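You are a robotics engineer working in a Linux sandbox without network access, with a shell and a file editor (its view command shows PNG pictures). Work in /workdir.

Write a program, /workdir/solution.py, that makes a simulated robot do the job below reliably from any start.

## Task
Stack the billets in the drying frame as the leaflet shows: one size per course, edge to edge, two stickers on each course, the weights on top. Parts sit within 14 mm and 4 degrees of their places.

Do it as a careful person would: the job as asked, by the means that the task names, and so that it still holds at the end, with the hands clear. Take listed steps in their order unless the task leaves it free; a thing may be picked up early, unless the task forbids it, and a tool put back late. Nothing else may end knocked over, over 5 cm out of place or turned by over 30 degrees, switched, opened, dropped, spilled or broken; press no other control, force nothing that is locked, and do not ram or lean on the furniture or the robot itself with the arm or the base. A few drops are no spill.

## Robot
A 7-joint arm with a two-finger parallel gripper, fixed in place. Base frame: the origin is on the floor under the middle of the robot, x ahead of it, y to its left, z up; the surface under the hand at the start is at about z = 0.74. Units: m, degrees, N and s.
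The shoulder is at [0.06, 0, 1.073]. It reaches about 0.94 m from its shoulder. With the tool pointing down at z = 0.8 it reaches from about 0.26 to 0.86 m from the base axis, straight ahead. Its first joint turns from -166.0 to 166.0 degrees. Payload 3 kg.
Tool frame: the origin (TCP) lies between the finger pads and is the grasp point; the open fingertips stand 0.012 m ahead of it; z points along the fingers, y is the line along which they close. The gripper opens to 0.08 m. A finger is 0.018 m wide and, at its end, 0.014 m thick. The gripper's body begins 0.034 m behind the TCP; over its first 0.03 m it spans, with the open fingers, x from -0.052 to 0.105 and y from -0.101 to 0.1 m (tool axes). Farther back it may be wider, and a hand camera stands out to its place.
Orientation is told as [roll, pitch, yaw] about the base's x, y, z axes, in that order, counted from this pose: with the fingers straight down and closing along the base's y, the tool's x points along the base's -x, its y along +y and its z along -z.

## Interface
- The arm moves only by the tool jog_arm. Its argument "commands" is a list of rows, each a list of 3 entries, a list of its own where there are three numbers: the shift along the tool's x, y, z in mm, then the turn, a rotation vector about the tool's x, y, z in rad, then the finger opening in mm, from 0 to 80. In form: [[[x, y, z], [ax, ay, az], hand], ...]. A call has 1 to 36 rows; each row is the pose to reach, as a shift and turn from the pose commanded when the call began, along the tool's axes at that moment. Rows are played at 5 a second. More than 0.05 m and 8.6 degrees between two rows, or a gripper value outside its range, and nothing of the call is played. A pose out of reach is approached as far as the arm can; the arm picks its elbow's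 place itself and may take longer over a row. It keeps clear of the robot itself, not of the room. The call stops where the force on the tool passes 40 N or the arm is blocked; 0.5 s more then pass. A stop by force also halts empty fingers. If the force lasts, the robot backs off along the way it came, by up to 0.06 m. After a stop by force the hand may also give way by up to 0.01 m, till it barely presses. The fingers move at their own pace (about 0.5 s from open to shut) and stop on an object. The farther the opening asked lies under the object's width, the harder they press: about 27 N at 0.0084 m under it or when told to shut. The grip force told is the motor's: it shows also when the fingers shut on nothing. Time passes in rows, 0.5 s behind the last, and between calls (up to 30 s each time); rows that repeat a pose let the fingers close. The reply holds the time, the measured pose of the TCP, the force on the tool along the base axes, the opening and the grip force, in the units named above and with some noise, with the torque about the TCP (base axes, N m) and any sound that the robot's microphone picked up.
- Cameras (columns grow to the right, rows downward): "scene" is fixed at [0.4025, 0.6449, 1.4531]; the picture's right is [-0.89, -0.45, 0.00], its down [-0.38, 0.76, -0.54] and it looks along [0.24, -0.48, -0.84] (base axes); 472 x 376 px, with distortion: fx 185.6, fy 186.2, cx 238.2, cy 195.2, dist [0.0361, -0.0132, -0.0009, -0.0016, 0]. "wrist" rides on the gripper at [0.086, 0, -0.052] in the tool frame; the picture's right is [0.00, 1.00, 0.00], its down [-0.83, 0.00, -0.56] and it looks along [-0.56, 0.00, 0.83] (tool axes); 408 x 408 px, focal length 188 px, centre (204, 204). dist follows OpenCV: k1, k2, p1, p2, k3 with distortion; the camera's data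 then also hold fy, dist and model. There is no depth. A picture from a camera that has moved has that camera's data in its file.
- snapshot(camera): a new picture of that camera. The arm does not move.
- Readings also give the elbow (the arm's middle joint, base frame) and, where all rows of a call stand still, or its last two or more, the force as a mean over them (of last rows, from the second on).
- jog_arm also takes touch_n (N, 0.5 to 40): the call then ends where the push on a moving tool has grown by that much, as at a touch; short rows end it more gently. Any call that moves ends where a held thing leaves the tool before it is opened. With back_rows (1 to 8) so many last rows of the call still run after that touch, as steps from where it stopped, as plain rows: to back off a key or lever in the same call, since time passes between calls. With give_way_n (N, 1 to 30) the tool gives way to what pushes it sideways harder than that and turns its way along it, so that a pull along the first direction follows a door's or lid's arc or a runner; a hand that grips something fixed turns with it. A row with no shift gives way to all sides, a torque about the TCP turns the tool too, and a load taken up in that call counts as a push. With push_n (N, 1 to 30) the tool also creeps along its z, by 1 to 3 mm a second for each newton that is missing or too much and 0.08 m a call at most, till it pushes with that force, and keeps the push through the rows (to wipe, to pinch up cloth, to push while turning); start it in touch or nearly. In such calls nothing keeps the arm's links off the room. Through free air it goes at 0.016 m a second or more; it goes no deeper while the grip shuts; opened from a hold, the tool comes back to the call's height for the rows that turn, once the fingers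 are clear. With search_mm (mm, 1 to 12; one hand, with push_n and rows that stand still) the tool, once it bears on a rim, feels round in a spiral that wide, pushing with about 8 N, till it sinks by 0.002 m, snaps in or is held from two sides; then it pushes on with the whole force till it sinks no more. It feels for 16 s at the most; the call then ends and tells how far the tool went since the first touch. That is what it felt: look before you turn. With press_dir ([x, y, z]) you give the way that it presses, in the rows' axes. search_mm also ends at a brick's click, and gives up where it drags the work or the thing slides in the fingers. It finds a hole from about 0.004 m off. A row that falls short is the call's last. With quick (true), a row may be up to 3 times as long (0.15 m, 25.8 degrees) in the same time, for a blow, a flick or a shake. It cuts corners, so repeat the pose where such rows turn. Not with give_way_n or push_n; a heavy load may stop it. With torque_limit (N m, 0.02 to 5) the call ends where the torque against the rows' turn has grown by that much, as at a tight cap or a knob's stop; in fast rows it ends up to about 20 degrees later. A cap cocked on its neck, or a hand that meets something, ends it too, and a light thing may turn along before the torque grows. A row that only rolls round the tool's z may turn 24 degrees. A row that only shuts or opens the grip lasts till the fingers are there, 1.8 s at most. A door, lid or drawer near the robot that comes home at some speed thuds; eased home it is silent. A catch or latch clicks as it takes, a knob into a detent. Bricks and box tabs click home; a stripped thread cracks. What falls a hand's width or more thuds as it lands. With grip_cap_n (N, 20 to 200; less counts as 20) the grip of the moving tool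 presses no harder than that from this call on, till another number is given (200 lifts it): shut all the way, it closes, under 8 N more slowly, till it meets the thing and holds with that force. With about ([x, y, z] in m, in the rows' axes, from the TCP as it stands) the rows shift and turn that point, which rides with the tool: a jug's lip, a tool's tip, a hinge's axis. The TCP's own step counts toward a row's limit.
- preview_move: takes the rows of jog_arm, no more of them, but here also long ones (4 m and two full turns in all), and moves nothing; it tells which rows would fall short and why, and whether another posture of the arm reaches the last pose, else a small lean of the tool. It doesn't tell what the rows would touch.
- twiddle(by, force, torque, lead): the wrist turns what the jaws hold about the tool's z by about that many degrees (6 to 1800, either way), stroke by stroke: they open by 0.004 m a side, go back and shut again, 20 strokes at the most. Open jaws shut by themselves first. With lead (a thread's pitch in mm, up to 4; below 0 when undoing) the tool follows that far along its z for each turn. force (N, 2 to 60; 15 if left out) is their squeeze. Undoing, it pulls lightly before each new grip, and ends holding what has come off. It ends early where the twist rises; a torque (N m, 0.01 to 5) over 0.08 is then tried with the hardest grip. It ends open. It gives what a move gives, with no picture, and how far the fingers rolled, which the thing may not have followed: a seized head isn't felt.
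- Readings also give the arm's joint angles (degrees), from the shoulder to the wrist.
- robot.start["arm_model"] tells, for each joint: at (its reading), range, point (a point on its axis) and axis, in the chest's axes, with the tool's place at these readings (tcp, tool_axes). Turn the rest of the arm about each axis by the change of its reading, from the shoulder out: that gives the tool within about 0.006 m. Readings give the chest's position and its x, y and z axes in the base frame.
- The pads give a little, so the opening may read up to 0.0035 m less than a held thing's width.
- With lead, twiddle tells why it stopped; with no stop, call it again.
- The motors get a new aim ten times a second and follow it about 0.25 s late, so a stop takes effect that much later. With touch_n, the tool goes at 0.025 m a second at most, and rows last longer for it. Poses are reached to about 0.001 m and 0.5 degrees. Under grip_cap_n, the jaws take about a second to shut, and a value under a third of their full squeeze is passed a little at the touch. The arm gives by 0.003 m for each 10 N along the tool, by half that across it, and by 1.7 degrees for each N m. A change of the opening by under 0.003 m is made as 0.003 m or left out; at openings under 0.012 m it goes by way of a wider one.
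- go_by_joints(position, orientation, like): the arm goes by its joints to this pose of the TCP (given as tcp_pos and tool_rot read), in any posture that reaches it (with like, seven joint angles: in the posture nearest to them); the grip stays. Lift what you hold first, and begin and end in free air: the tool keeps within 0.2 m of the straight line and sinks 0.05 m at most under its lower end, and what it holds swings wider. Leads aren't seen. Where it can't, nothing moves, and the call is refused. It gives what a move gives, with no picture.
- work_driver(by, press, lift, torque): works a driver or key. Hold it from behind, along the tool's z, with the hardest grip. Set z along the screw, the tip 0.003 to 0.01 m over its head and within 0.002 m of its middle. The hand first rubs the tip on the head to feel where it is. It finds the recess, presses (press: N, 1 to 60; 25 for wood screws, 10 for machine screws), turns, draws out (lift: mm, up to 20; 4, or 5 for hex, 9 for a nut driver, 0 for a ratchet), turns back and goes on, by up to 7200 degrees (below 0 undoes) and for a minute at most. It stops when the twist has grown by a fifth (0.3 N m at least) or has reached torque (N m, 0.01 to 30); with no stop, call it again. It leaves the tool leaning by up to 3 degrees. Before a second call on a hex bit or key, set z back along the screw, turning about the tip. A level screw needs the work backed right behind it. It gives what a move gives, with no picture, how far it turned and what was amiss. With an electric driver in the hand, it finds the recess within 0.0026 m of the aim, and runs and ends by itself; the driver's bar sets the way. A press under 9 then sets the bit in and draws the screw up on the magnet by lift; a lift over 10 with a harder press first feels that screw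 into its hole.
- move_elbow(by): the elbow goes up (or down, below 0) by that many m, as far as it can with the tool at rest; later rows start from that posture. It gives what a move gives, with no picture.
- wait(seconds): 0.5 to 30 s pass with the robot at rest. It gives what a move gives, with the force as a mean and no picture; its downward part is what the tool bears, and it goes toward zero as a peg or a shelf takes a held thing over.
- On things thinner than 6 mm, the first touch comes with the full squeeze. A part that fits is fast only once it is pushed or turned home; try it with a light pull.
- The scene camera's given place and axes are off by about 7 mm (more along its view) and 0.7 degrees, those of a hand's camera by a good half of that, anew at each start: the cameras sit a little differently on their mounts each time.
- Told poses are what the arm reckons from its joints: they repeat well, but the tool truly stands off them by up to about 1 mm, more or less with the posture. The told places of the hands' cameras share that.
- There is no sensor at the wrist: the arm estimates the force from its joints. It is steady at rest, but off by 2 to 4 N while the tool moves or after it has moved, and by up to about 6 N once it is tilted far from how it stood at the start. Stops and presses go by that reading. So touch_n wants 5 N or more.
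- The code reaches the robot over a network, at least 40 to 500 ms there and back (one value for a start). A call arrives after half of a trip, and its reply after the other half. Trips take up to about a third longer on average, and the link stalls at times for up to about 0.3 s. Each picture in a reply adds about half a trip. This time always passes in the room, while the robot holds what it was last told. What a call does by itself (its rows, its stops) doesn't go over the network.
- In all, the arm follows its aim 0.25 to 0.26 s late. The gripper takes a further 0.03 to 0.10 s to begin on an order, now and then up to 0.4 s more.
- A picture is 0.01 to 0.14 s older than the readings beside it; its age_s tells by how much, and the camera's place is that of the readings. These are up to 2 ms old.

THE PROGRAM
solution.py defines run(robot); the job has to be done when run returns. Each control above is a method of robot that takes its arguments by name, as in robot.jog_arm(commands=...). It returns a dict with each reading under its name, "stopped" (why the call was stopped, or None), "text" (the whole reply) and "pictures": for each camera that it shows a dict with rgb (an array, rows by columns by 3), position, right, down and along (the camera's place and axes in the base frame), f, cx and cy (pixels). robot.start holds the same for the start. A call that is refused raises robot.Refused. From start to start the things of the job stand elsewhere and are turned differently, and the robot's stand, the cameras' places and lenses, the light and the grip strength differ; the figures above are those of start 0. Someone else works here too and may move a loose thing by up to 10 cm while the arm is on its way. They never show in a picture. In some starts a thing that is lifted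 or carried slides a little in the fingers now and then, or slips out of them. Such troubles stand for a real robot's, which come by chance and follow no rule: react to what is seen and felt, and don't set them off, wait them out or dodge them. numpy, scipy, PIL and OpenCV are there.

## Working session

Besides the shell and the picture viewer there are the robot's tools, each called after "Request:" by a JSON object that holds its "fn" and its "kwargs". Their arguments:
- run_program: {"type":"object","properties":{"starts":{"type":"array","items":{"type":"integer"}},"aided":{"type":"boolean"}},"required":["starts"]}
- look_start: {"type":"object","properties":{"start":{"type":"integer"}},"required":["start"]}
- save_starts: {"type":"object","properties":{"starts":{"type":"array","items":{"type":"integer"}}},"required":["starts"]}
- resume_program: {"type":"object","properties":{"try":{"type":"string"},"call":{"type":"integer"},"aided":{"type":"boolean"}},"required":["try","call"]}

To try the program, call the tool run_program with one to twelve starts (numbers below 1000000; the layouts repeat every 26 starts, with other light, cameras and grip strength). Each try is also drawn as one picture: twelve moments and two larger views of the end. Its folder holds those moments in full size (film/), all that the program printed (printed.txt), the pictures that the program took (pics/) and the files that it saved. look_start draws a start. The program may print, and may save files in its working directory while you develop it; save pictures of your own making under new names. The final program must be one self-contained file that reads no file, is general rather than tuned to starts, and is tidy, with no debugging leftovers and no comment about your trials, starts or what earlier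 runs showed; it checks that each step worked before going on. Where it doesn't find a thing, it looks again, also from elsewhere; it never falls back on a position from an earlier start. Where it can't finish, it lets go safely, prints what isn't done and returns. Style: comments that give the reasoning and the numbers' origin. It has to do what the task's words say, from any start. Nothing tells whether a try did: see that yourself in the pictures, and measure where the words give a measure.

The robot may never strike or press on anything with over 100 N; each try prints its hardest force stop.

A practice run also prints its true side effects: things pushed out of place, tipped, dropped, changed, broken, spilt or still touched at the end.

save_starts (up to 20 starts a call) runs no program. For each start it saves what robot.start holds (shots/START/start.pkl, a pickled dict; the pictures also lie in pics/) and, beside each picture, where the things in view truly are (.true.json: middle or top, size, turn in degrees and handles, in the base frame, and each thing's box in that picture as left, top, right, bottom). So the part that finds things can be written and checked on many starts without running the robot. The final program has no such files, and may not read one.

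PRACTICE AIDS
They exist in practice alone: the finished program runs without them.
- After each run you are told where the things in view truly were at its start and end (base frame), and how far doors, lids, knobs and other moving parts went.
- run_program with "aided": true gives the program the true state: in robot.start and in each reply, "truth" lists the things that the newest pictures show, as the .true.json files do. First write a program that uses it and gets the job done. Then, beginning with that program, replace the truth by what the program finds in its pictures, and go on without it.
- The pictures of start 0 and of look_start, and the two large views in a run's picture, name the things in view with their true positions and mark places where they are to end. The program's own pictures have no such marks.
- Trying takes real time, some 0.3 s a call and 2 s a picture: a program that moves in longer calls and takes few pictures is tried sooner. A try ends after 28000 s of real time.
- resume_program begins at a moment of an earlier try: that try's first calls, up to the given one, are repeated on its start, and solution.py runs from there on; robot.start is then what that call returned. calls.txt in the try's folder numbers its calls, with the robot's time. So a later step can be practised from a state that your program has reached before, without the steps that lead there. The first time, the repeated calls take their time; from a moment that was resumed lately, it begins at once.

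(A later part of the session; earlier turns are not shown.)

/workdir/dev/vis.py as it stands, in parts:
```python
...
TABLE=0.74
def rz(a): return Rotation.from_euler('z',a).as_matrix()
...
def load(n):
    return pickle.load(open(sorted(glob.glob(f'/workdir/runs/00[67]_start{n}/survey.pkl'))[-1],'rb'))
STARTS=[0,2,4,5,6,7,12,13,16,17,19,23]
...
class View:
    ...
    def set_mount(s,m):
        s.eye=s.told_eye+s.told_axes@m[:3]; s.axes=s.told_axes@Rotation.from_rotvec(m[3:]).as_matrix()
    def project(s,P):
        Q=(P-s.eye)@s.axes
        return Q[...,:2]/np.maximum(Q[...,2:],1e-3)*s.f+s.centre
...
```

View /workdir/v/a.png

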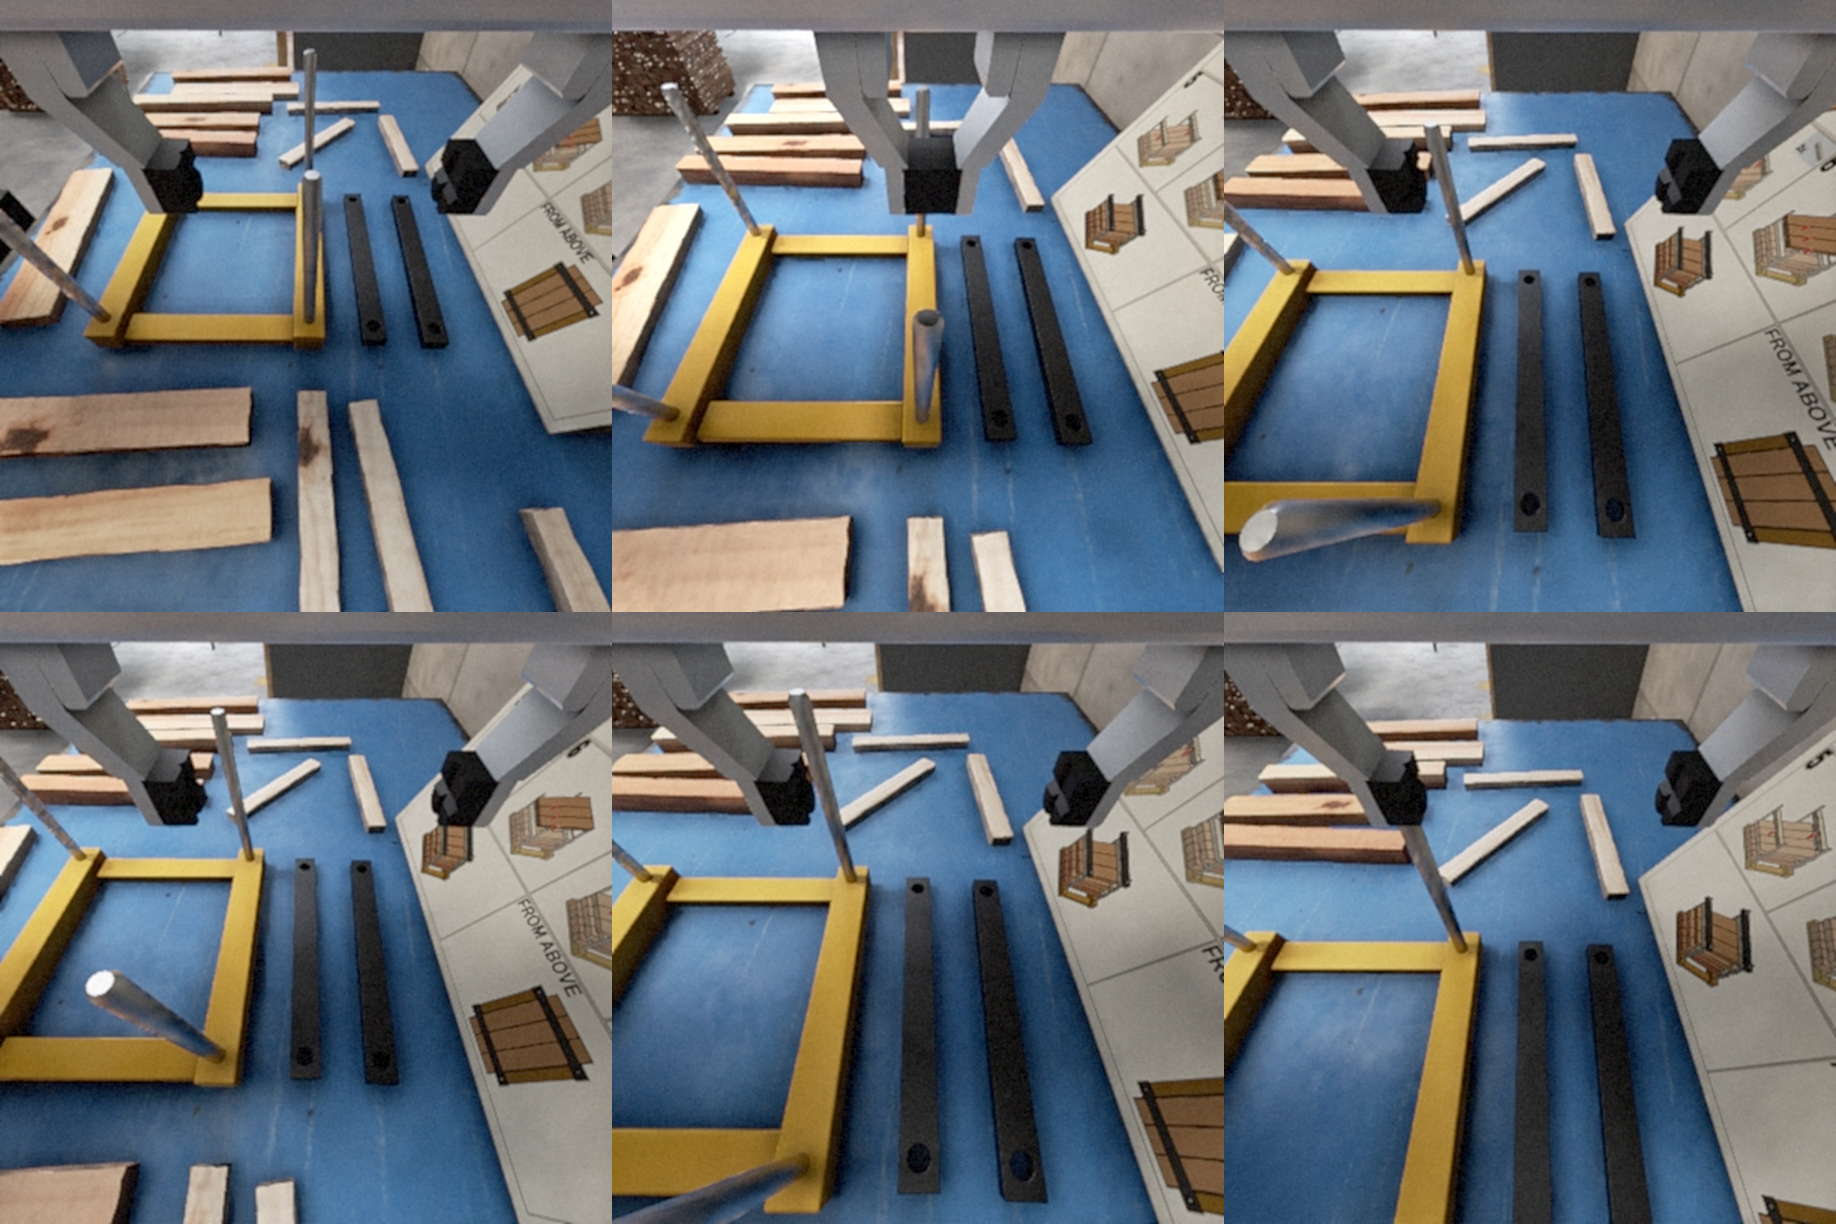

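```bash
cd /workdir && ls -la . dev runs && cat dev/base.py && cat dev/vis.py
```

```text
.:
total 40
drwxr-xr-x  8 agent agent 4096 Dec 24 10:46 .
drwxr-xr-x 22 root  root  4096 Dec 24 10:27 ..
drwxr-xr-x  2 agent agent 4096 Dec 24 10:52 dev
drwxr-xr-x  2 agent agent 4096 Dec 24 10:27 pics
drwxr-xr-x 18 agent agent 4096 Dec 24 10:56 runs
drwxr-xr-x 28 agent agent 4096 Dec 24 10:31 shots
-rw-r--r--  1 agent agent 3143 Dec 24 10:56 solution.py
drwxr-xr-x  3 agent agent 4096 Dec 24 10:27 start0
drwxr-xr-x  2 agent agent 4096 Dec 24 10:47 v

dev:
total 80
drwxr-xr-x 2 agent agent 4096 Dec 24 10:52 .
drwxr-xr-x 8 agent agent 4096 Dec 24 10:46 ..
-rw-r--r-- 1 agent agent 1105 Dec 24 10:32 base.py
-rw-r--r-- 1 agent agent  228 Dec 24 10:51 cal0.pkl
-rw-r--r-- 1 agent agent  228 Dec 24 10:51 cal12.pkl
-rw-r--r-- 1 agent agent  228 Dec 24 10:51 cal13.pkl
-rw-r--r-- 1 agent agent  228 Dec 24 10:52 cal16.pkl
-rw-r--r-- 1 agent agent  228 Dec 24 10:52 cal17.pkl
-rw-r--r-- 1 agent agent  228 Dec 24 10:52 cal19.pkl
-rw-r--r-- 1 agent agent  228 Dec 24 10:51 cal2.pkl
-rw-r--r-- 1 agent agent  228 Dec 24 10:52 cal23.pkl
-rw-r--r-- 1 agent agent  228 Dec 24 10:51 cal4.pkl
-rw-r--r-- 1 agent agent  228 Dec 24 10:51 cal5.pkl
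-rw-r--r-- 1 agent agent  228 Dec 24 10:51 cal6.pkl
-rw-r--r-- 1 agent agent  228 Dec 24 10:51 cal7.pkl
-rw-r--r-- 1 agent agent 1968 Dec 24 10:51 cols.py
-rw-r--r-- 1 agent agent 1816 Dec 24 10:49 fitframe.py
-rw-r--r-- 1 agent agent 1373 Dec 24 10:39 hand.py
-rw-r--r-- 1 agent agent 1290 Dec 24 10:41 stats.py
-rw-r--r-- 1 agent agent 3441 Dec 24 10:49 vis.py

runs:
total 72
drwxr-xr-x 18 agent agent 4096 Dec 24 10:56 .
drwxr-xr-x  8 agent agent 4096 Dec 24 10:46 ..
drwxr-xr-x  4 agent agent 4096 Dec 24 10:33 003_start0
drwxr-xr-x  4 agent agent 4096 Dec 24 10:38 004_start4
drwxr-xr-x  4 agent agent 4096 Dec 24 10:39 005_start4
drwxr-xr-x  4 agent agent 4096 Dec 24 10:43 006_start0
drwxr-xr-x  4 agent agent 4096 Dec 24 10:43 006_start5
drwxr-xr-x  4 agent agent 4096 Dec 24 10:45 007_start12
drwxr-xr-x  4 agent agent 4096 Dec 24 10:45 007_start13
drwxr-xr-x  4 agent agent 4096 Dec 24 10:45 007_start16
drwxr-xr-x  4 agent agent 4096 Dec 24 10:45 007_start17
drwxr-xr-x  4 agent agent 4096 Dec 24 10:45 007_start19
drwxr-xr-x  4 agent agent 4096 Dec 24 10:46 007_start2
drwxr-xr-x  4 agent agent 4096 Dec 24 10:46 007_start23
drwxr-xr-x  4 agent agent 4096 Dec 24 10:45 007_start4
drwxr-xr-x  4 agent agent 4096 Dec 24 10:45 007_start6
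drwxr-xr-x  4 agent agent 4096 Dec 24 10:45 007_start7
drwxr-xr-x  4 agent agent 4096 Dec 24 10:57 008_start0
import numpy as np, cv2
from scipy.spatial.transform import Rotation as Rot
R0 = np.diag([-1.0, 1.0, -1.0])
def rot_of(rpy): return Rot.from_euler('xyz', rpy, degrees=True).as_matrix() @ R0
def rpy_of(R): return Rot.from_matrix(R @ R0).as_euler('xyz', degrees=True)
class Arm:
    def __init__(s, robot):
        s.r = robot; s.last = robot.start
        s.p = np.array(s.last['tcp_pos']); s.R = rot_of(s.last['tool_rot']); s.gap = 80
    def go(s, p, R=None, gap=None, step=0.045, **kw):
        R = s.R if R is None else R; gap = s.gap if gap is None else gap
        p = np.array(p, float)
        d = s.R.T @ (p - s.p); rv = Rot.from_matrix(s.R.T @ R).as_rotvec()
        n = max(1, int(np.ceil(max(np.linalg.norm(d) / step, np.degrees(np.linalg.norm(rv)) / 8))))
        rows = [[(d * 1000 * k / n).tolist(), (rv * k / n).tolist(), gap] for k in range(1, n + 1)]
        s.last = s.r.jog_arm(commands=rows, **kw); s.gap = gap
        if s.last['stopped']:
            s.p = np.array(s.last['tcp_pos']); s.R = rot_of(s.last['tool_rot'])
        else:
            s.p, s.R = p, R
        return s.last
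import numpy as np, cv2, pickle, glob, json
from scipy.spatial.transform import Rotation
from scipy.optimize import least_squares
TABLE=0.74
def rz(a): return Rotation.from_euler('z',a).as_matrix()
class Box:
    def __init__(s,c,R,size): s.c=np.array(c,float); s.R=R; s.half=np.array(size,float)/2
    def corners(s): return s.c+(SIGNS*s.half)@s.R.T
SIGNS=np.array([[x,y,z] for x in(-1,1) for y in(-1,1) for z in(-1,1)],float)
def load(n):
    return pickle.load(open(sorted(glob.glob(f'/workdir/runs/00[67]_start{n}/survey.pkl'))[-1],'rb'))
STARTS=[0,2,4,5,6,7,12,13,16,17,19,23]
CAM_AT=np.array([0.086,0,-0.0515]); CAM_AXES=np.array([[0,-.8269,-.5623],[1,0,0],[0,-.5623,.8269]])
class View:
    def __init__(s,pic,opening=0.08):
        s.rgb=pic['rgb'].astype('f4'); s.f=pic['f']; s.centre=np.array([pic['cx'],pic['cy']])-.5
        s.told_eye=np.array(pic['position']); s.told_axes=Rotation.from_matrix(np.c_[pic['right'],pic['down'],pic['along']]).as_matrix()
        s.tool_R=s.told_axes@CAM_AXES.T; s.tool_p=s.told_eye-s.tool_R@CAM_AT; s.opening=opening
        s.set_mount(np.zeros(6)); s.hand=s.mask(s.hand_boxes())
    def set_mount(s,m):
        s.eye=s.told_eye+s.told_axes@m[:3]; s.axes=s.told_axes@Rotation.from_rotvec(m[3:]).as_matrix()
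    def project(s,P):
        Q=(P-s.eye)@s.axes
        return Q[...,:2]/np.maximum(Q[...,2:],1e-3)*s.f+s.centre
    def hand_boxes(s):
        g=s.opening/2;B=[((0,0,-.043),(.066,.2,.022))]
        for k in(-1,1): B+=[((0,k*(g+.007),0),(.03,.026,.036)),((0,k*(g+.018),-.022),(.03,.03,.036))]
        return [Box(s.tool_p+s.tool_R@c,s.tool_R,z) for c,z in B]
    def mask(s,boxes):
        m=np.zeros(s.rgb.shape[:2],'u1')
        for b in boxes:
            uv=np.clip(s.project(b.corners()),-3000,3000)
            cv2.fillConvexPoly(m,cv2.convexHull(np.round(uv*8).astype('i4')),1,shift=3)
        return m
def sample(img,uv,border=0):
    sh=uv.shape[:-1];uv=uv.reshape(-1,1,2).astype('f4')
    o=cv2.remap(img,uv,None,cv2.INTER_LINEAR,borderValue=(border,)*4)
    return o.reshape(sh+img.shape[2:])
def outline(box,eye,step=.008):
    e=(eye-box.c)@box.R/box.half;P=[];T=[]
    for k in range(3):
        i,j=(k+1)%3,(k+2)%3;n=int(2*box.half[k]/step)
        for a in(-1,1):
            for b in(-1,1):
                if (a*e[i]>1)!=(b*e[j]>1) and n>1:
                    p=np.zeros((n-1,3));p[:,i]=a;p[:,j]=b;p[:,k]=np.linspace(-1,1,n+1)[1:-1];P.append(p);T+=[k]*(n-1)
    return np.vstack(P),np.array(T)
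def edge_matches(view,box,others,feat,reach,mincon):
    U,T=outline(box,view.eye);P=box.c+(U*box.half)@box.R.T
    uv=view.project(P);t=view.project(P+1e-3*box.R.T[T])-uv;t/=np.linalg.norm(t,axis=1)[:,None]+1e-9
    n=np.c_[t[:,1],-t[:,0]];n*=np.sign(((uv-view.project(box.c))*n).sum(1))[:,None]
    bad=(view.hand|view.mask(others)).astype('f4')
    ok=sample(bad,uv[:,None]+np.array([-2,0,2,3.5])[None,:,None]*n[:,None],1).max(1)<.1
    ok&=((P-view.eye)@view.axes[:,2]>.02)
    if not ok.any(): return U[:0],uv[:0],n[:0]
    U,uv,n=U[ok],uv[ok],n[ok]
    s=np.arange(-reach-1,reach+1.01,.5);L=uv[:,None]+s[None,:,None]*n[:,None]
    prof=sample(feat,L,np.nan);g=prof[:,:-4]-prof[:,4:];s=s[2:-2]
    good=np.isfinite(g).all(1);g=np.nan_to_num(g)
    k=np.clip(g.argmax(1),1,len(s)-2);r=np.arange(len(k));a,b,c=g[r,k-1],g[r,k],g[r,k+1]
    off=s[k]+.25*(a-c)/np.minimum(a-2*b+c,-1e-6)
    good&=(b>mincon)&(b>=a)&(b>=c)
    return U[good],(uv+off[:,None]*n)[good],n[good]
```

```bash
cd /workdir && cat dev/fitframe.py && cat dev/cols.py && cat solution.py
```

```text
import sys; sys.path.insert(0,'/workdir/dev')
from vis import *
def frame_boxes(p,d):
    L,wb,hb,yb,xr,wr,hr=d;R=rz(p[2]);c=np.array([p[0],p[1],TABLE]);B=[]
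    for k in(-1,1):
        B.append(Box(c+R@[0,k*yb,hb/2],R,(L,wb,hb)));B.append(Box(c+R@[k*xr,0,hr/2],R,(wr,2*yb-wb,hr)))
    return B
def posts(p):
    R=rz(p[2]);c=np.array([p[0],p[1],TABLE]);return [Box(c+R@[a*.106,b*.1,.1],R,(.016,.016,.17)) for a in(-1,1) for b in(-1,1)]
def tbox(t): return Box(t['centre'],rz(np.radians(t['yaw'])),t['size'])
if __name__=='__main__':
  for n in STARTS:
    o=load(n);V=[View(x['pic']) for x in o];f=o[0]['truth'][0]
    x=np.r_[f['centre'][:2],np.radians(f['yaw']),np.zeros(6),.25,.03,.025,.1,.105,.03,.018,0]
    oth=[tbox(t) for t in o[0]['truth'][1:]]
    use=[v for v in V if np.hypot(*(v.eye[:2]-x[:2]))<.33]
    for v in use: 
        R,G,B=v.rgb.transpose(2,0,1); v.feat=cv2.GaussianBlur(100*(R-B)/(R+B+40),(0,0),.5) if len(sys.argv)>1 else R-B
    for reach in(8,5,3,2.5,2.5):
        M=[];B=frame_boxes(x[:3],x[9:16])
        for v in use:
            v.set_mount(x[3:9])
            for i,b in enumerate(B):
                M.append((v,i)+edge_matches(v,b,B[:i]+B[i+1:]+posts(x)+oth,v.feat,reach,12))
        def res(x):
            B=frame_boxes(x[:3],x[9:16]);r=[]
            for v in use: v.set_mount(x[3:9])
            for v,i,U,uv,nn in M:
                r.append(((v.project(B[i].c+(U*B[i].half)@B[i].R.T)-uv)*nn).sum(1)+x[16])
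            return np.concatenate(r)
        s=least_squares(res,x,loss='cauchy',f_scale=reach/5,x_scale=.001);x=s.x
    print(n,len(use),len(s.fun),'mad %.2f'%np.median(abs(s.fun)),'err',((x[:2]-f['centre'][:2])*1e3).round(1),'%.2f'%(np.degrees(x[2])-f['yaw']),'mount',(x[3:6]*1e3).round(1),np.degrees(x[6:9]).round(2),'dims',(x[9:16]*1e3).round(1),'bias %.2f'%x[16])
import sys; sys.path.insert(0,'/workdir/dev')
from fitframe import *
out=[]
for n in STARTS:
    o=load(n);V=[View(x['pic']) for x in o];f=o[0]['truth'][0]
    x=np.r_[f['centre'][:2],np.radians(f['yaw']),np.zeros(6),0];D=[.25,.03,.026,.1,.106,.03,.013]
    oth=[tbox(t) for t in o[0]['truth'][1:]]
    use=[v for v in V if np.hypot(*(v.eye[:2]-x[:2]))<.33]
    for v in V: 
        R,G,B=v.rgb.transpose(2,0,1); v.feat=cv2.GaussianBlur(100*(R-B)/(R+B+40),(0,0),.5)
    for reach in(10,6,3,2.5):
        M=[];B=frame_boxes(x[:3],D)
        for v in use:
            v.set_mount(x[3:9])
            for i,b in enumerate(B): M.append((v,i)+edge_matches(v,b,B[:i]+B[i+1:]+posts(x)+oth,v.feat,reach,12))
        def res(x):
            B=frame_boxes(x[:3],D);r=[]
            for v in use: v.set_mount(x[3:9])
            for v,i,U,uv,nn in M: r.append(((v.project(B[i].c+(U*B[i].half)@B[i].R.T)-uv)*nn).sum(1)+x[9])
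            return np.concatenate(r)
        s=least_squares(res,x,loss='cauchy',f_scale=reach/5,x_scale=.001);x=s.x
    pickle.dump(x,open(f'/workdir/dev/cal{n}.pkl','wb'))
    S=.002;az=round(np.arctan2(x[1],x[0]-.06)/(np.pi/4))*np.pi/4
    A,Bq=np.meshgrid(np.arange(.15,1.15,S),np.arange(.85,-.85,-S));P=np.dstack([A,Bq,A*0+TABLE+.008])@rz(az).T
    mn=np.full(A.shape,200.,'f4')
    for v in V:
        v.set_mount(x[3:9]);v.hand=v.mask(v.hand_boxes());uv=v.project(P)
        g=sample(np.where(v.hand>0,200,v.feat).astype('f4'),uv,200) if 0 else cv2.remap(np.where(v.hand>0,200,v.feat).astype('f4'),uv.astype('f4'),None,cv2.INTER_LINEAR,borderValue=200)
        g[np.hypot(P[...,0]-v.eye[0],P[...,1]-v.eye[1])>.5]=200
        mn=np.minimum(mn,g)
    out.append(cv2.applyColorMap(np.clip((mn+60)*2.1,0,255).astype('u1'),cv2.COLORMAP_TURBO))
    print(n,(x[3:6]*1e3).round(1),np.median(abs(s.fun)).round(2))
cv2.imwrite('/workdir/v/a.png',cv2.resize(np.vstack([np.hstack(out[:6]),np.hstack(out[6:])]),None,fx=.64,fy=.64,interpolation=cv2.INTER_AREA))
import numpy as np, cv2
from scipy.spatial.transform import Rotation as Rot
R0 = np.diag([-1.0, 1.0, -1.0])
def rot_of(rpy): return Rot.from_euler('xyz', rpy, degrees=True).as_matrix() @ R0
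def rpy_of(R): return Rot.from_matrix(R @ R0).as_euler('xyz', degrees=True)
class Arm:
    def __init__(s, robot):
        s.r = robot; s.last = robot.start
        s.p = np.array(s.last['tcp_pos']); s.R = rot_of(s.last['tool_rot']); s.gap = 80
    def go(s, p, R=None, gap=None, step=0.045, **kw):
        R = s.R if R is None else R; gap = s.gap if gap is None else gap
        p = np.array(p, float)
        d = s.R.T @ (p - s.p); rv = Rot.from_matrix(s.R.T @ R).as_rotvec()
        n = max(1, int(np.ceil(max(np.linalg.norm(d) / step, np.degrees(np.linalg.norm(rv)) / 8))))
        rows = [[(d * 1000 * k / n).tolist(), (rv * k / n).tolist(), gap] for k in range(1, n + 1)]
        s.last = s.r.jog_arm(commands=rows, **kw); s.gap = gap
        if s.last['stopped']:
            s.p = np.array(s.last['tcp_pos']); s.R = rot_of(s.last['tool_rot'])
        else:
            s.p, s.R = p, R
        return s.last
def run(robot):
    a = Arm(robot)
    def show(tag, r): print(tag, r['clock'], 'cmd', np.round(a.p, 4), r['tcp_pos'], r['tool_rot'], r['wrist_force'], r['moment'], r['finger_gap'], r['gripper_force'], '|', r['stopped'], [l for l in r['text'].split('\n') if ':' not in l or 'sound' in l or 'stop' in l])
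    def go(tag, *k, **kw):
        r = a.go(*k, **kw); show(tag, r); return r
    F = np.array([0.529, 0.0588]); t = np.radians(-91.1); ex = np.array([np.cos(t), np.sin(t)]); ey = np.array([-ex[1], ex[0]])
    P = lambda x, y, z: [*(F + ex * x + ey * y), z]
    R = rot_of([0, 0, -1.1])
    go('above', P(0, 0.02, 0.97), R, 0)
    show('wait', robot.wait(seconds=1))
    go('low', P(0, 0.02, 0.76)); show('wait', robot.wait(seconds=1))
    go('table', P(0, 0.02, 0.745), step=0.001, touch_n=6); show('wait', robot.wait(seconds=1))
    go('up', P(0, 0.02, 0.76)); show('wait', robot.wait(seconds=1))
    go('table', P(0, 0.02, 0.745), step=0.005, touch_n=6); show('wait', robot.wait(seconds=1))
    go('up', P(0, 0.02, 0.97))
    R = rot_of([0, 0, 88.9])
    go('turn', P(-0.025, 0.1, 0.97), R); go('low', P(-0.025, 0.1, 0.787))
    go('bearer', P(-0.025, 0.1, 0.77), step=0.001, touch_n=6); show('wait', robot.wait(seconds=1))
    go('up', P(-0.025, 0.1, 0.79)); go('in', P(-0.025, 0.06, 0.79)); go('down', P(-0.025, 0.06, 0.758))
    go('push', P(-0.025, 0.08, 0.758), step=0.001, touch_n=20); show('wait', robot.wait(seconds=1))
    go('back', P(-0.025, 0.06, 0.758)); go('up', P(-0.025, 0.06, 0.97), gap=80)
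    robot.snapshot(camera='wrist')
    go('post', P(0.106 + 0.06, 0.1, 0.96)); robot.snapshot(camera='wrist')
    go('post', P(0.106 - 0.03, 0.1, 0.96), gap=0); robot.snapshot(camera='wrist')
    go('post', P(0.106, 0.1, 0.94)); go('post', P(0.106, 0.1, 0.925), step=0.001, touch_n=6); show('wait', robot.wait(seconds=1))
    go('up', P(0.106, 0.1, 0.97), gap=80)
    for x, y, z in ((0.70, 0.04, 0.96), (0.70, 0.0, 0.96), (0.70, 0.06, 0.93), (0.70, 0.12, 0.96)):
        go('w', [x, y, z]); robot.snapshot(camera='wrist')
```

View /workdir/start0/pics/000_scene.png

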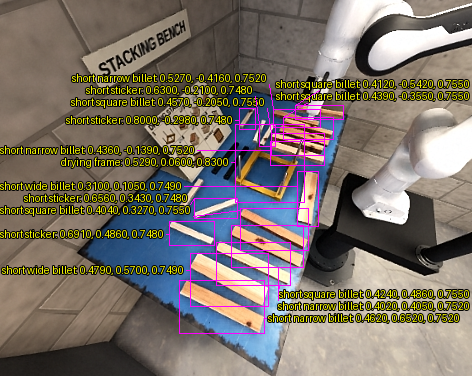

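```bash
cd /workdir && cat dev/stats.py; python -c "
import json,glob,collections
c=collections.Counter()
for n in range(26):
    for f in glob.glob(f'shots/{n}/**/*.true.json',recursive=True):
        d=json.load(open(f))
        T=d if isinstance(d,list) else d.get('things',d)
        for t in T: c[(t['name'],tuple(t['size']))]+=1
for k,v in c.items(): print(k,v)
"; ls shots/0 shots/0/pics runs/003_start0/pics runs/008_start0/pics
```

```text
import json,numpy as np
def rect(t):
    a=np.radians(t['yaw']);ex=np.array([np.cos(a),np.sin(a)]);ey=np.array([-ex[1],ex[0]]);c=np.array(t['centre'][:2]);s=t['size']
    return c,ex,ey,s
def dist(P,t):
    c,ex,ey,s=rect(t);d=P-c
    return np.hypot(np.maximum(abs(d@ex)-s[0]/2,0),np.maximum(abs(d@ey)-s[1]/2,0))
for i in range(26):
    T=json.load(open(f'shots/{i}/pics/000_scene.true.json'))['things']
    f=T[0];fa=np.degrees(np.arctan2(f['centre'][1],f['centre'][0]-.06))
    az=[np.degrees(np.arctan2(t['centre'][1],t['centre'][0]-.06))-fa for t in T]
    r=[np.hypot(t['centre'][1],t['centre'][0]-.06) for t in T]
    g=[];gm=[];gf=[]
    for t in T[1:]:
        c,ex,ey,s=rect(t)
        P=np.array([c+sx*ex*s[0]/2+u*ey for sx in(-1,1) for u in np.linspace(-s[1]/2,s[1]/2,29)])
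        Pm=np.array([c+sx*ex*s[0]/2+u*ey for sx in(-1,1) for u in (-.009,.009)])
        g.append(min(dist(P,o).min() for o in T if o is not t));gm.append(min(dist(Pm,o).min() for o in T if o is not t));gf.append(dist(P,f).min())
    print(i,'frame az %.0f r %.2f'%(fa,r[0]),'az %.0f %.0f'%(min(az),max(az)),'rmin %.2f'%min(r),'rmax',np.round(sorted(r)[-3:],3),'gap',np.round(np.array(sorted(g)[:1])*1000),'mid',np.round(np.array(sorted(gm)[:4])*1000),'to frame',np.round(np.array(sorted(gf)[:3])*1000))
('drying frame', (0.25, 0.23, 0.18)) 52
('short square billet', (0.035, 0.28, 0.03)) 260
('short sticker', (0.025, 0.192, 0.016)) 208
('short narrow billet', (0.044, 0.28, 0.024)) 208
('short wide billet', (0.058, 0.28, 0.018)) 104
runs/003_start0/pics:
000_scene.json
000_scene.png
000_wrist.json
000_wrist.png
002_wrist.json
002_wrist.png
005_wrist.json
005_wrist.png
007_wrist.json
007_wrist.png
009_wrist.json
009_wrist.png
012_wrist.json
012_wrist.png
014_wrist.json
014_wrist.png
017_wrist.json
017_wrist.png
019_wrist.json
019_wrist.png
021_wrist.json
021_wrist.png
024_wrist.json
024_wrist.png
027_wrist.json
027_wrist.png
029_wrist.json
029_wrist.png
031_wrist.json
031_wrist.png
034_wrist.json
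034_wrist.png
036_wrist.json
036_wrist.png
039_wrist.json
039_wrist.png
041_wrist.json
041_wrist.png

runs/008_start0/pics:
000_scene.json
000_scene.png
000_wrist.json
000_wrist.png
029_wrist.json
029_wrist.png
032_wrist.json
032_wrist.png
034_wrist.json
034_wrist.png
041_wrist.json
041_wrist.png
044_wrist.json
044_wrist.png
046_wrist.json
046_wrist.png
048_wrist.json
048_wrist.png

shots/0:
pics
start.pkl

shots/0/pics:
000_scene.json
000_scene.png
000_scene.true.json
000_wrist.json
000_wrist.png
000_wrist.true.json
```

```bash
cd /workdir && cat > dev/leaf.py <<'E'
import sys; sys.path.insert(0,'/workdir/dev')
from vis import *
out=[]
for n in STARTS:
    o=load(n);V=[View(x['pic']) for x in o];x=pickle.load(open(f'dev/cal{n}.pkl','rb'))
    az=round(np.arctan2(x[1],x[0]-.06)/(np.pi/4))*np.pi/4
    v=V[0]
    best=None
    for v in V:
        v.set_mount(x[3:9])
    # plane leaning back 30 deg, foot at 0.845 along the bench's depth
    S=.0015
    U,W=np.meshgrid(np.arange(.4,-.4,-S),np.arange(.36,-.04,-S))
    P=np.dstack([.85+W*.5,U,TABLE+W*.866])@rz(az).T
    v=V[15]
    uv=v.project(P)
    im=cv2.remap(v.rgb,uv.astype('f4'),None,cv2.INTER_CUBIC)
    out.append(np.clip(im,0,255).astype('u1')[...,::-1])
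cv2.imwrite('v/a.png',np.vstack([np.hstack(out[i:i+3]) for i in range(0,12,3)]))
E
python dev/leaf.py
```

```text
(no output)
```

View /workdir/v/a.png

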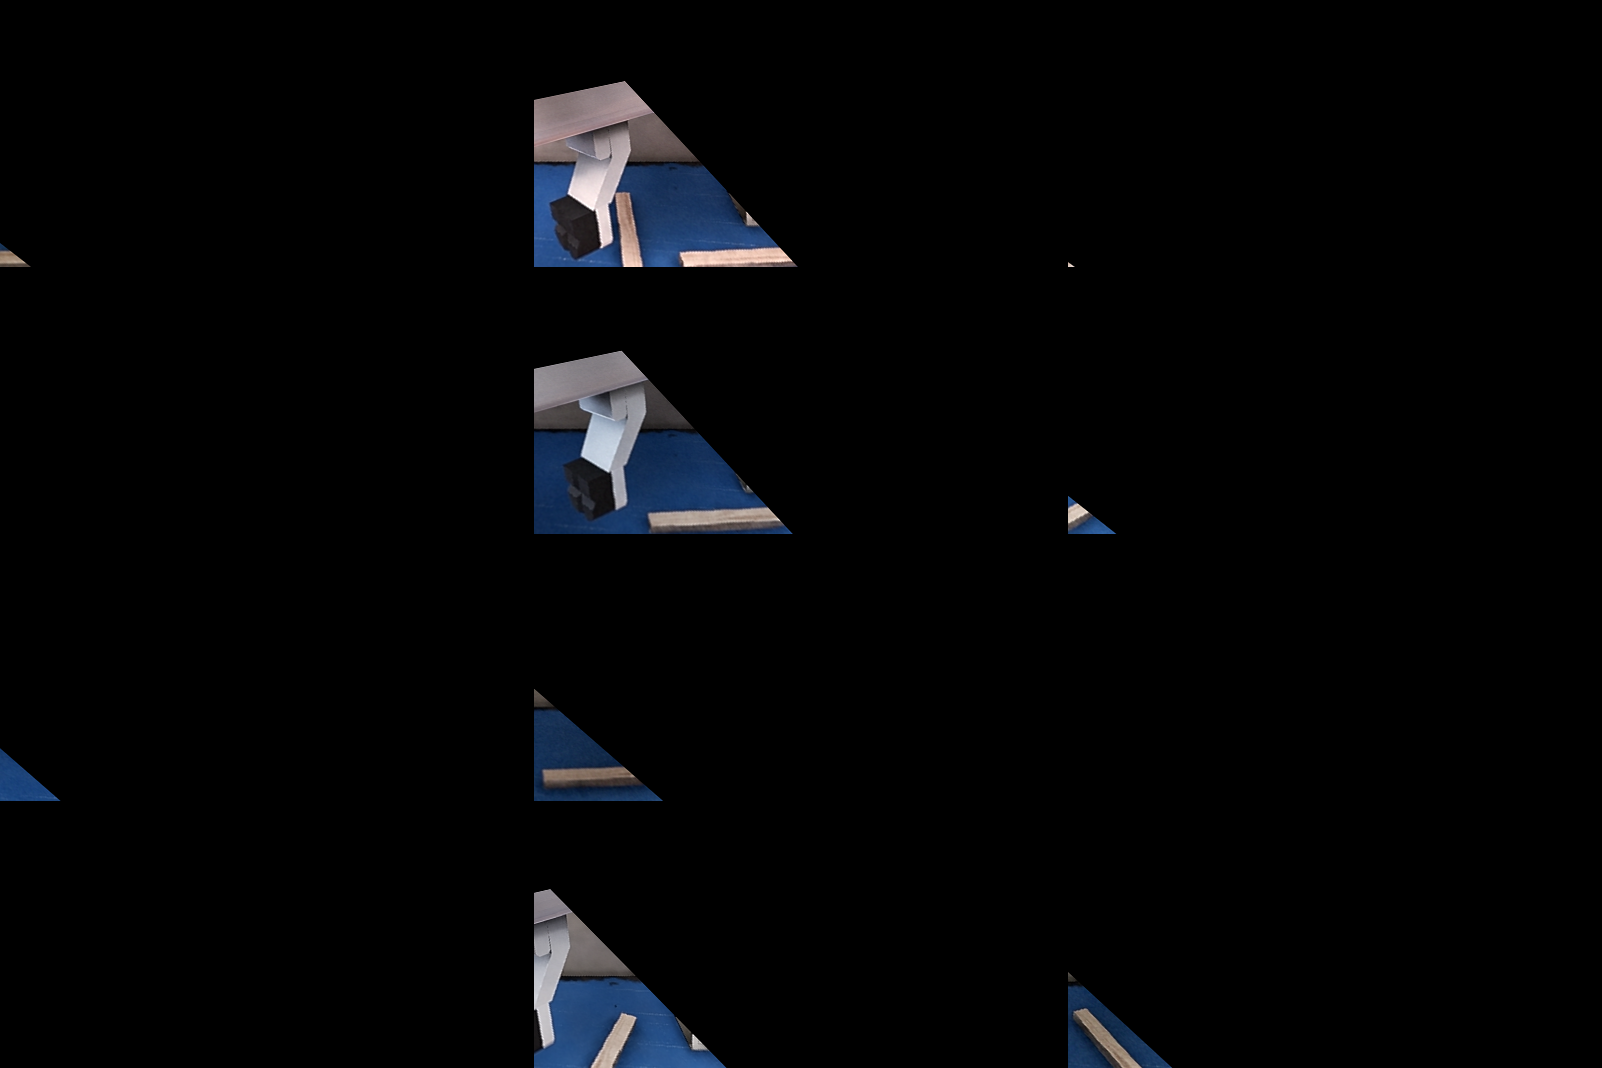

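```bash
cd /workdir && python - <<'E'
import re
s=open('dev/leaf.py').read()
s=s.replace("    v=V[15]\n","    v=max(V,key=lambda v:(lambda uv:((uv>0)&(uv<[408,260])).all(-1).mean())(v.project(P[40:220:5,130:400:5]))+.3*np.dot(v.eye[:2],rz(az)[:2,0]));print(n,V.index(v),v.eye.round(2))\n")
open('dev/leaf.py','w').write(s)
E
python dev/leaf.py
```

```text
0 11 [ 0.63 -0.08  1.07]
2 14 [0.31 0.51 1.08]
4 10 [0.58 0.23 1.08]
5 12 [ 0.53 -0.31  1.08]
6 2 [0.55 0.21 1.05]
7 13 [0.58 0.22 1.07]
12 11 [ 0.35 -0.49  1.07]
13 13 [0.33 0.5  1.07]
16 12 [0.61 0.13 1.07]
17 10 [ 0.6  -0.19  1.07]
19 12 [ 0.62 -0.08  1.08]
23 11 [ 0.32 -0.51  1.08]
```

View /workdir/v/a.png

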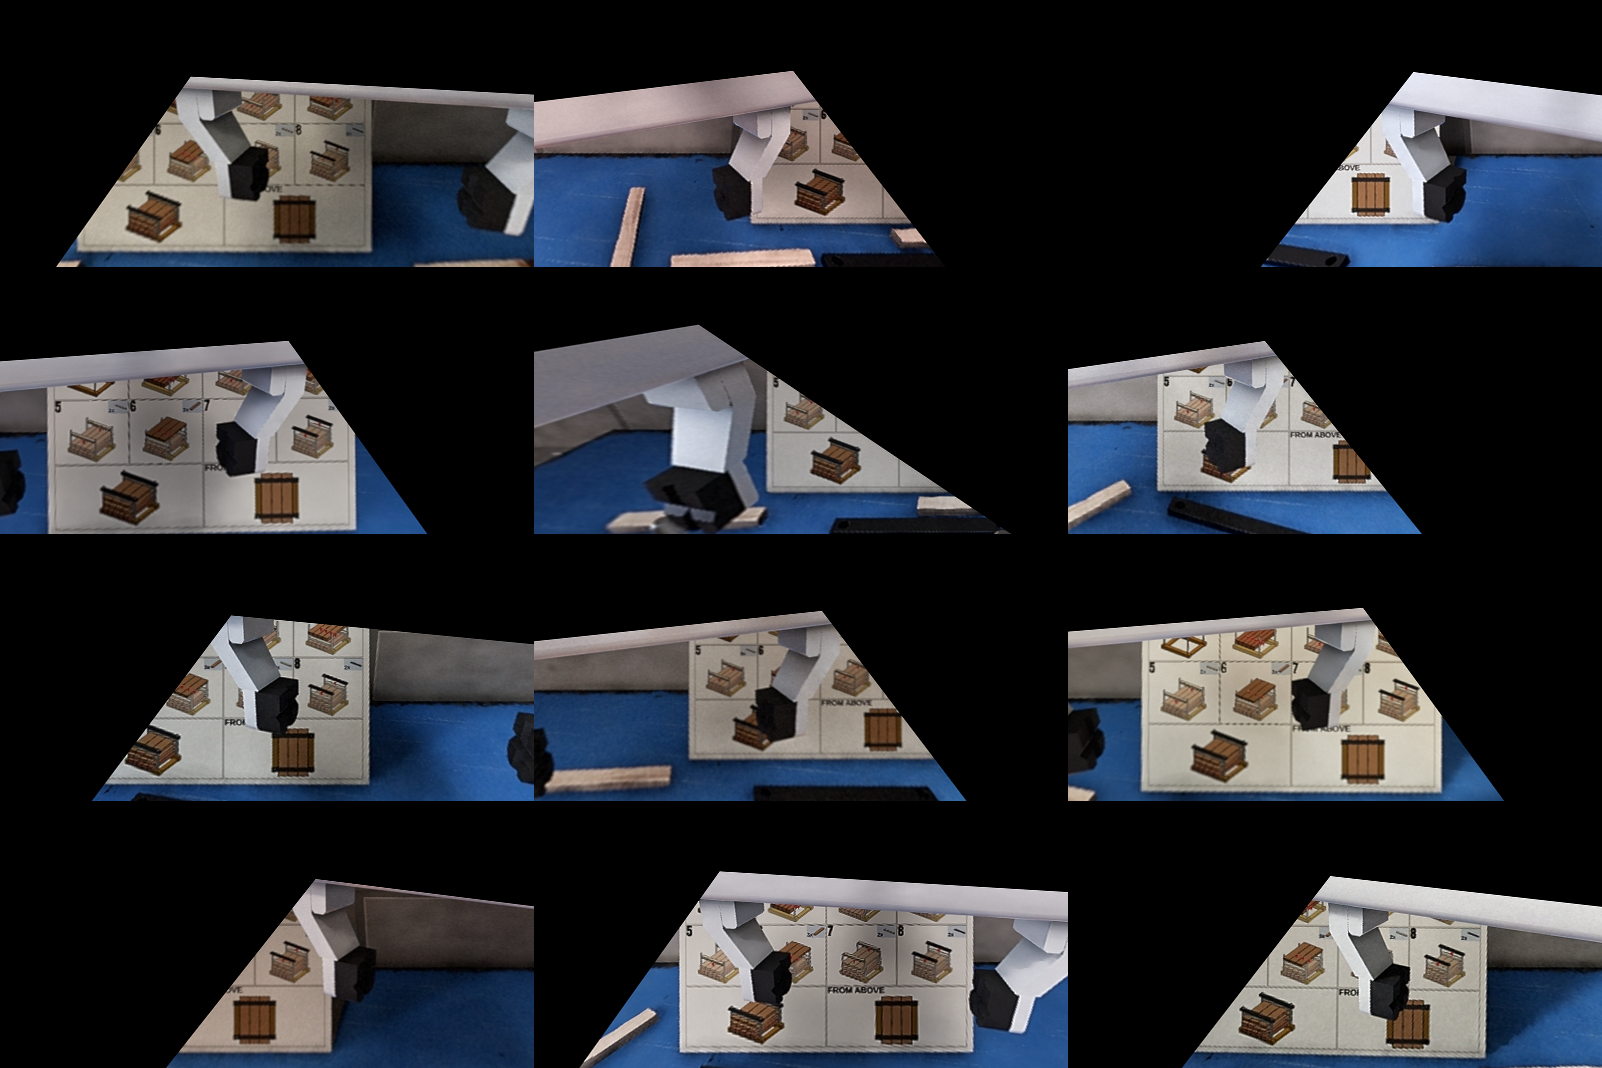

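```bash
cd /workdir && python -c "
import cv2,numpy as np
I=[cv2.imread(f'runs/008_start0/pics/{n:03d}_wrist.png') for n in (29,32,34,41,44,46)]
I=[np.clip((i/255.)**.7*255,0,255).astype('u1') for i in I]
cv2.imwrite('v/a.png',cv2.resize(np.vstack([np.hstack(I[:3]),np.hstack(I[3:])]),None,fx=1.4,fy=1.4,interpolation=cv2.INTER_CUBIC))"
```

```text
(no output)
```

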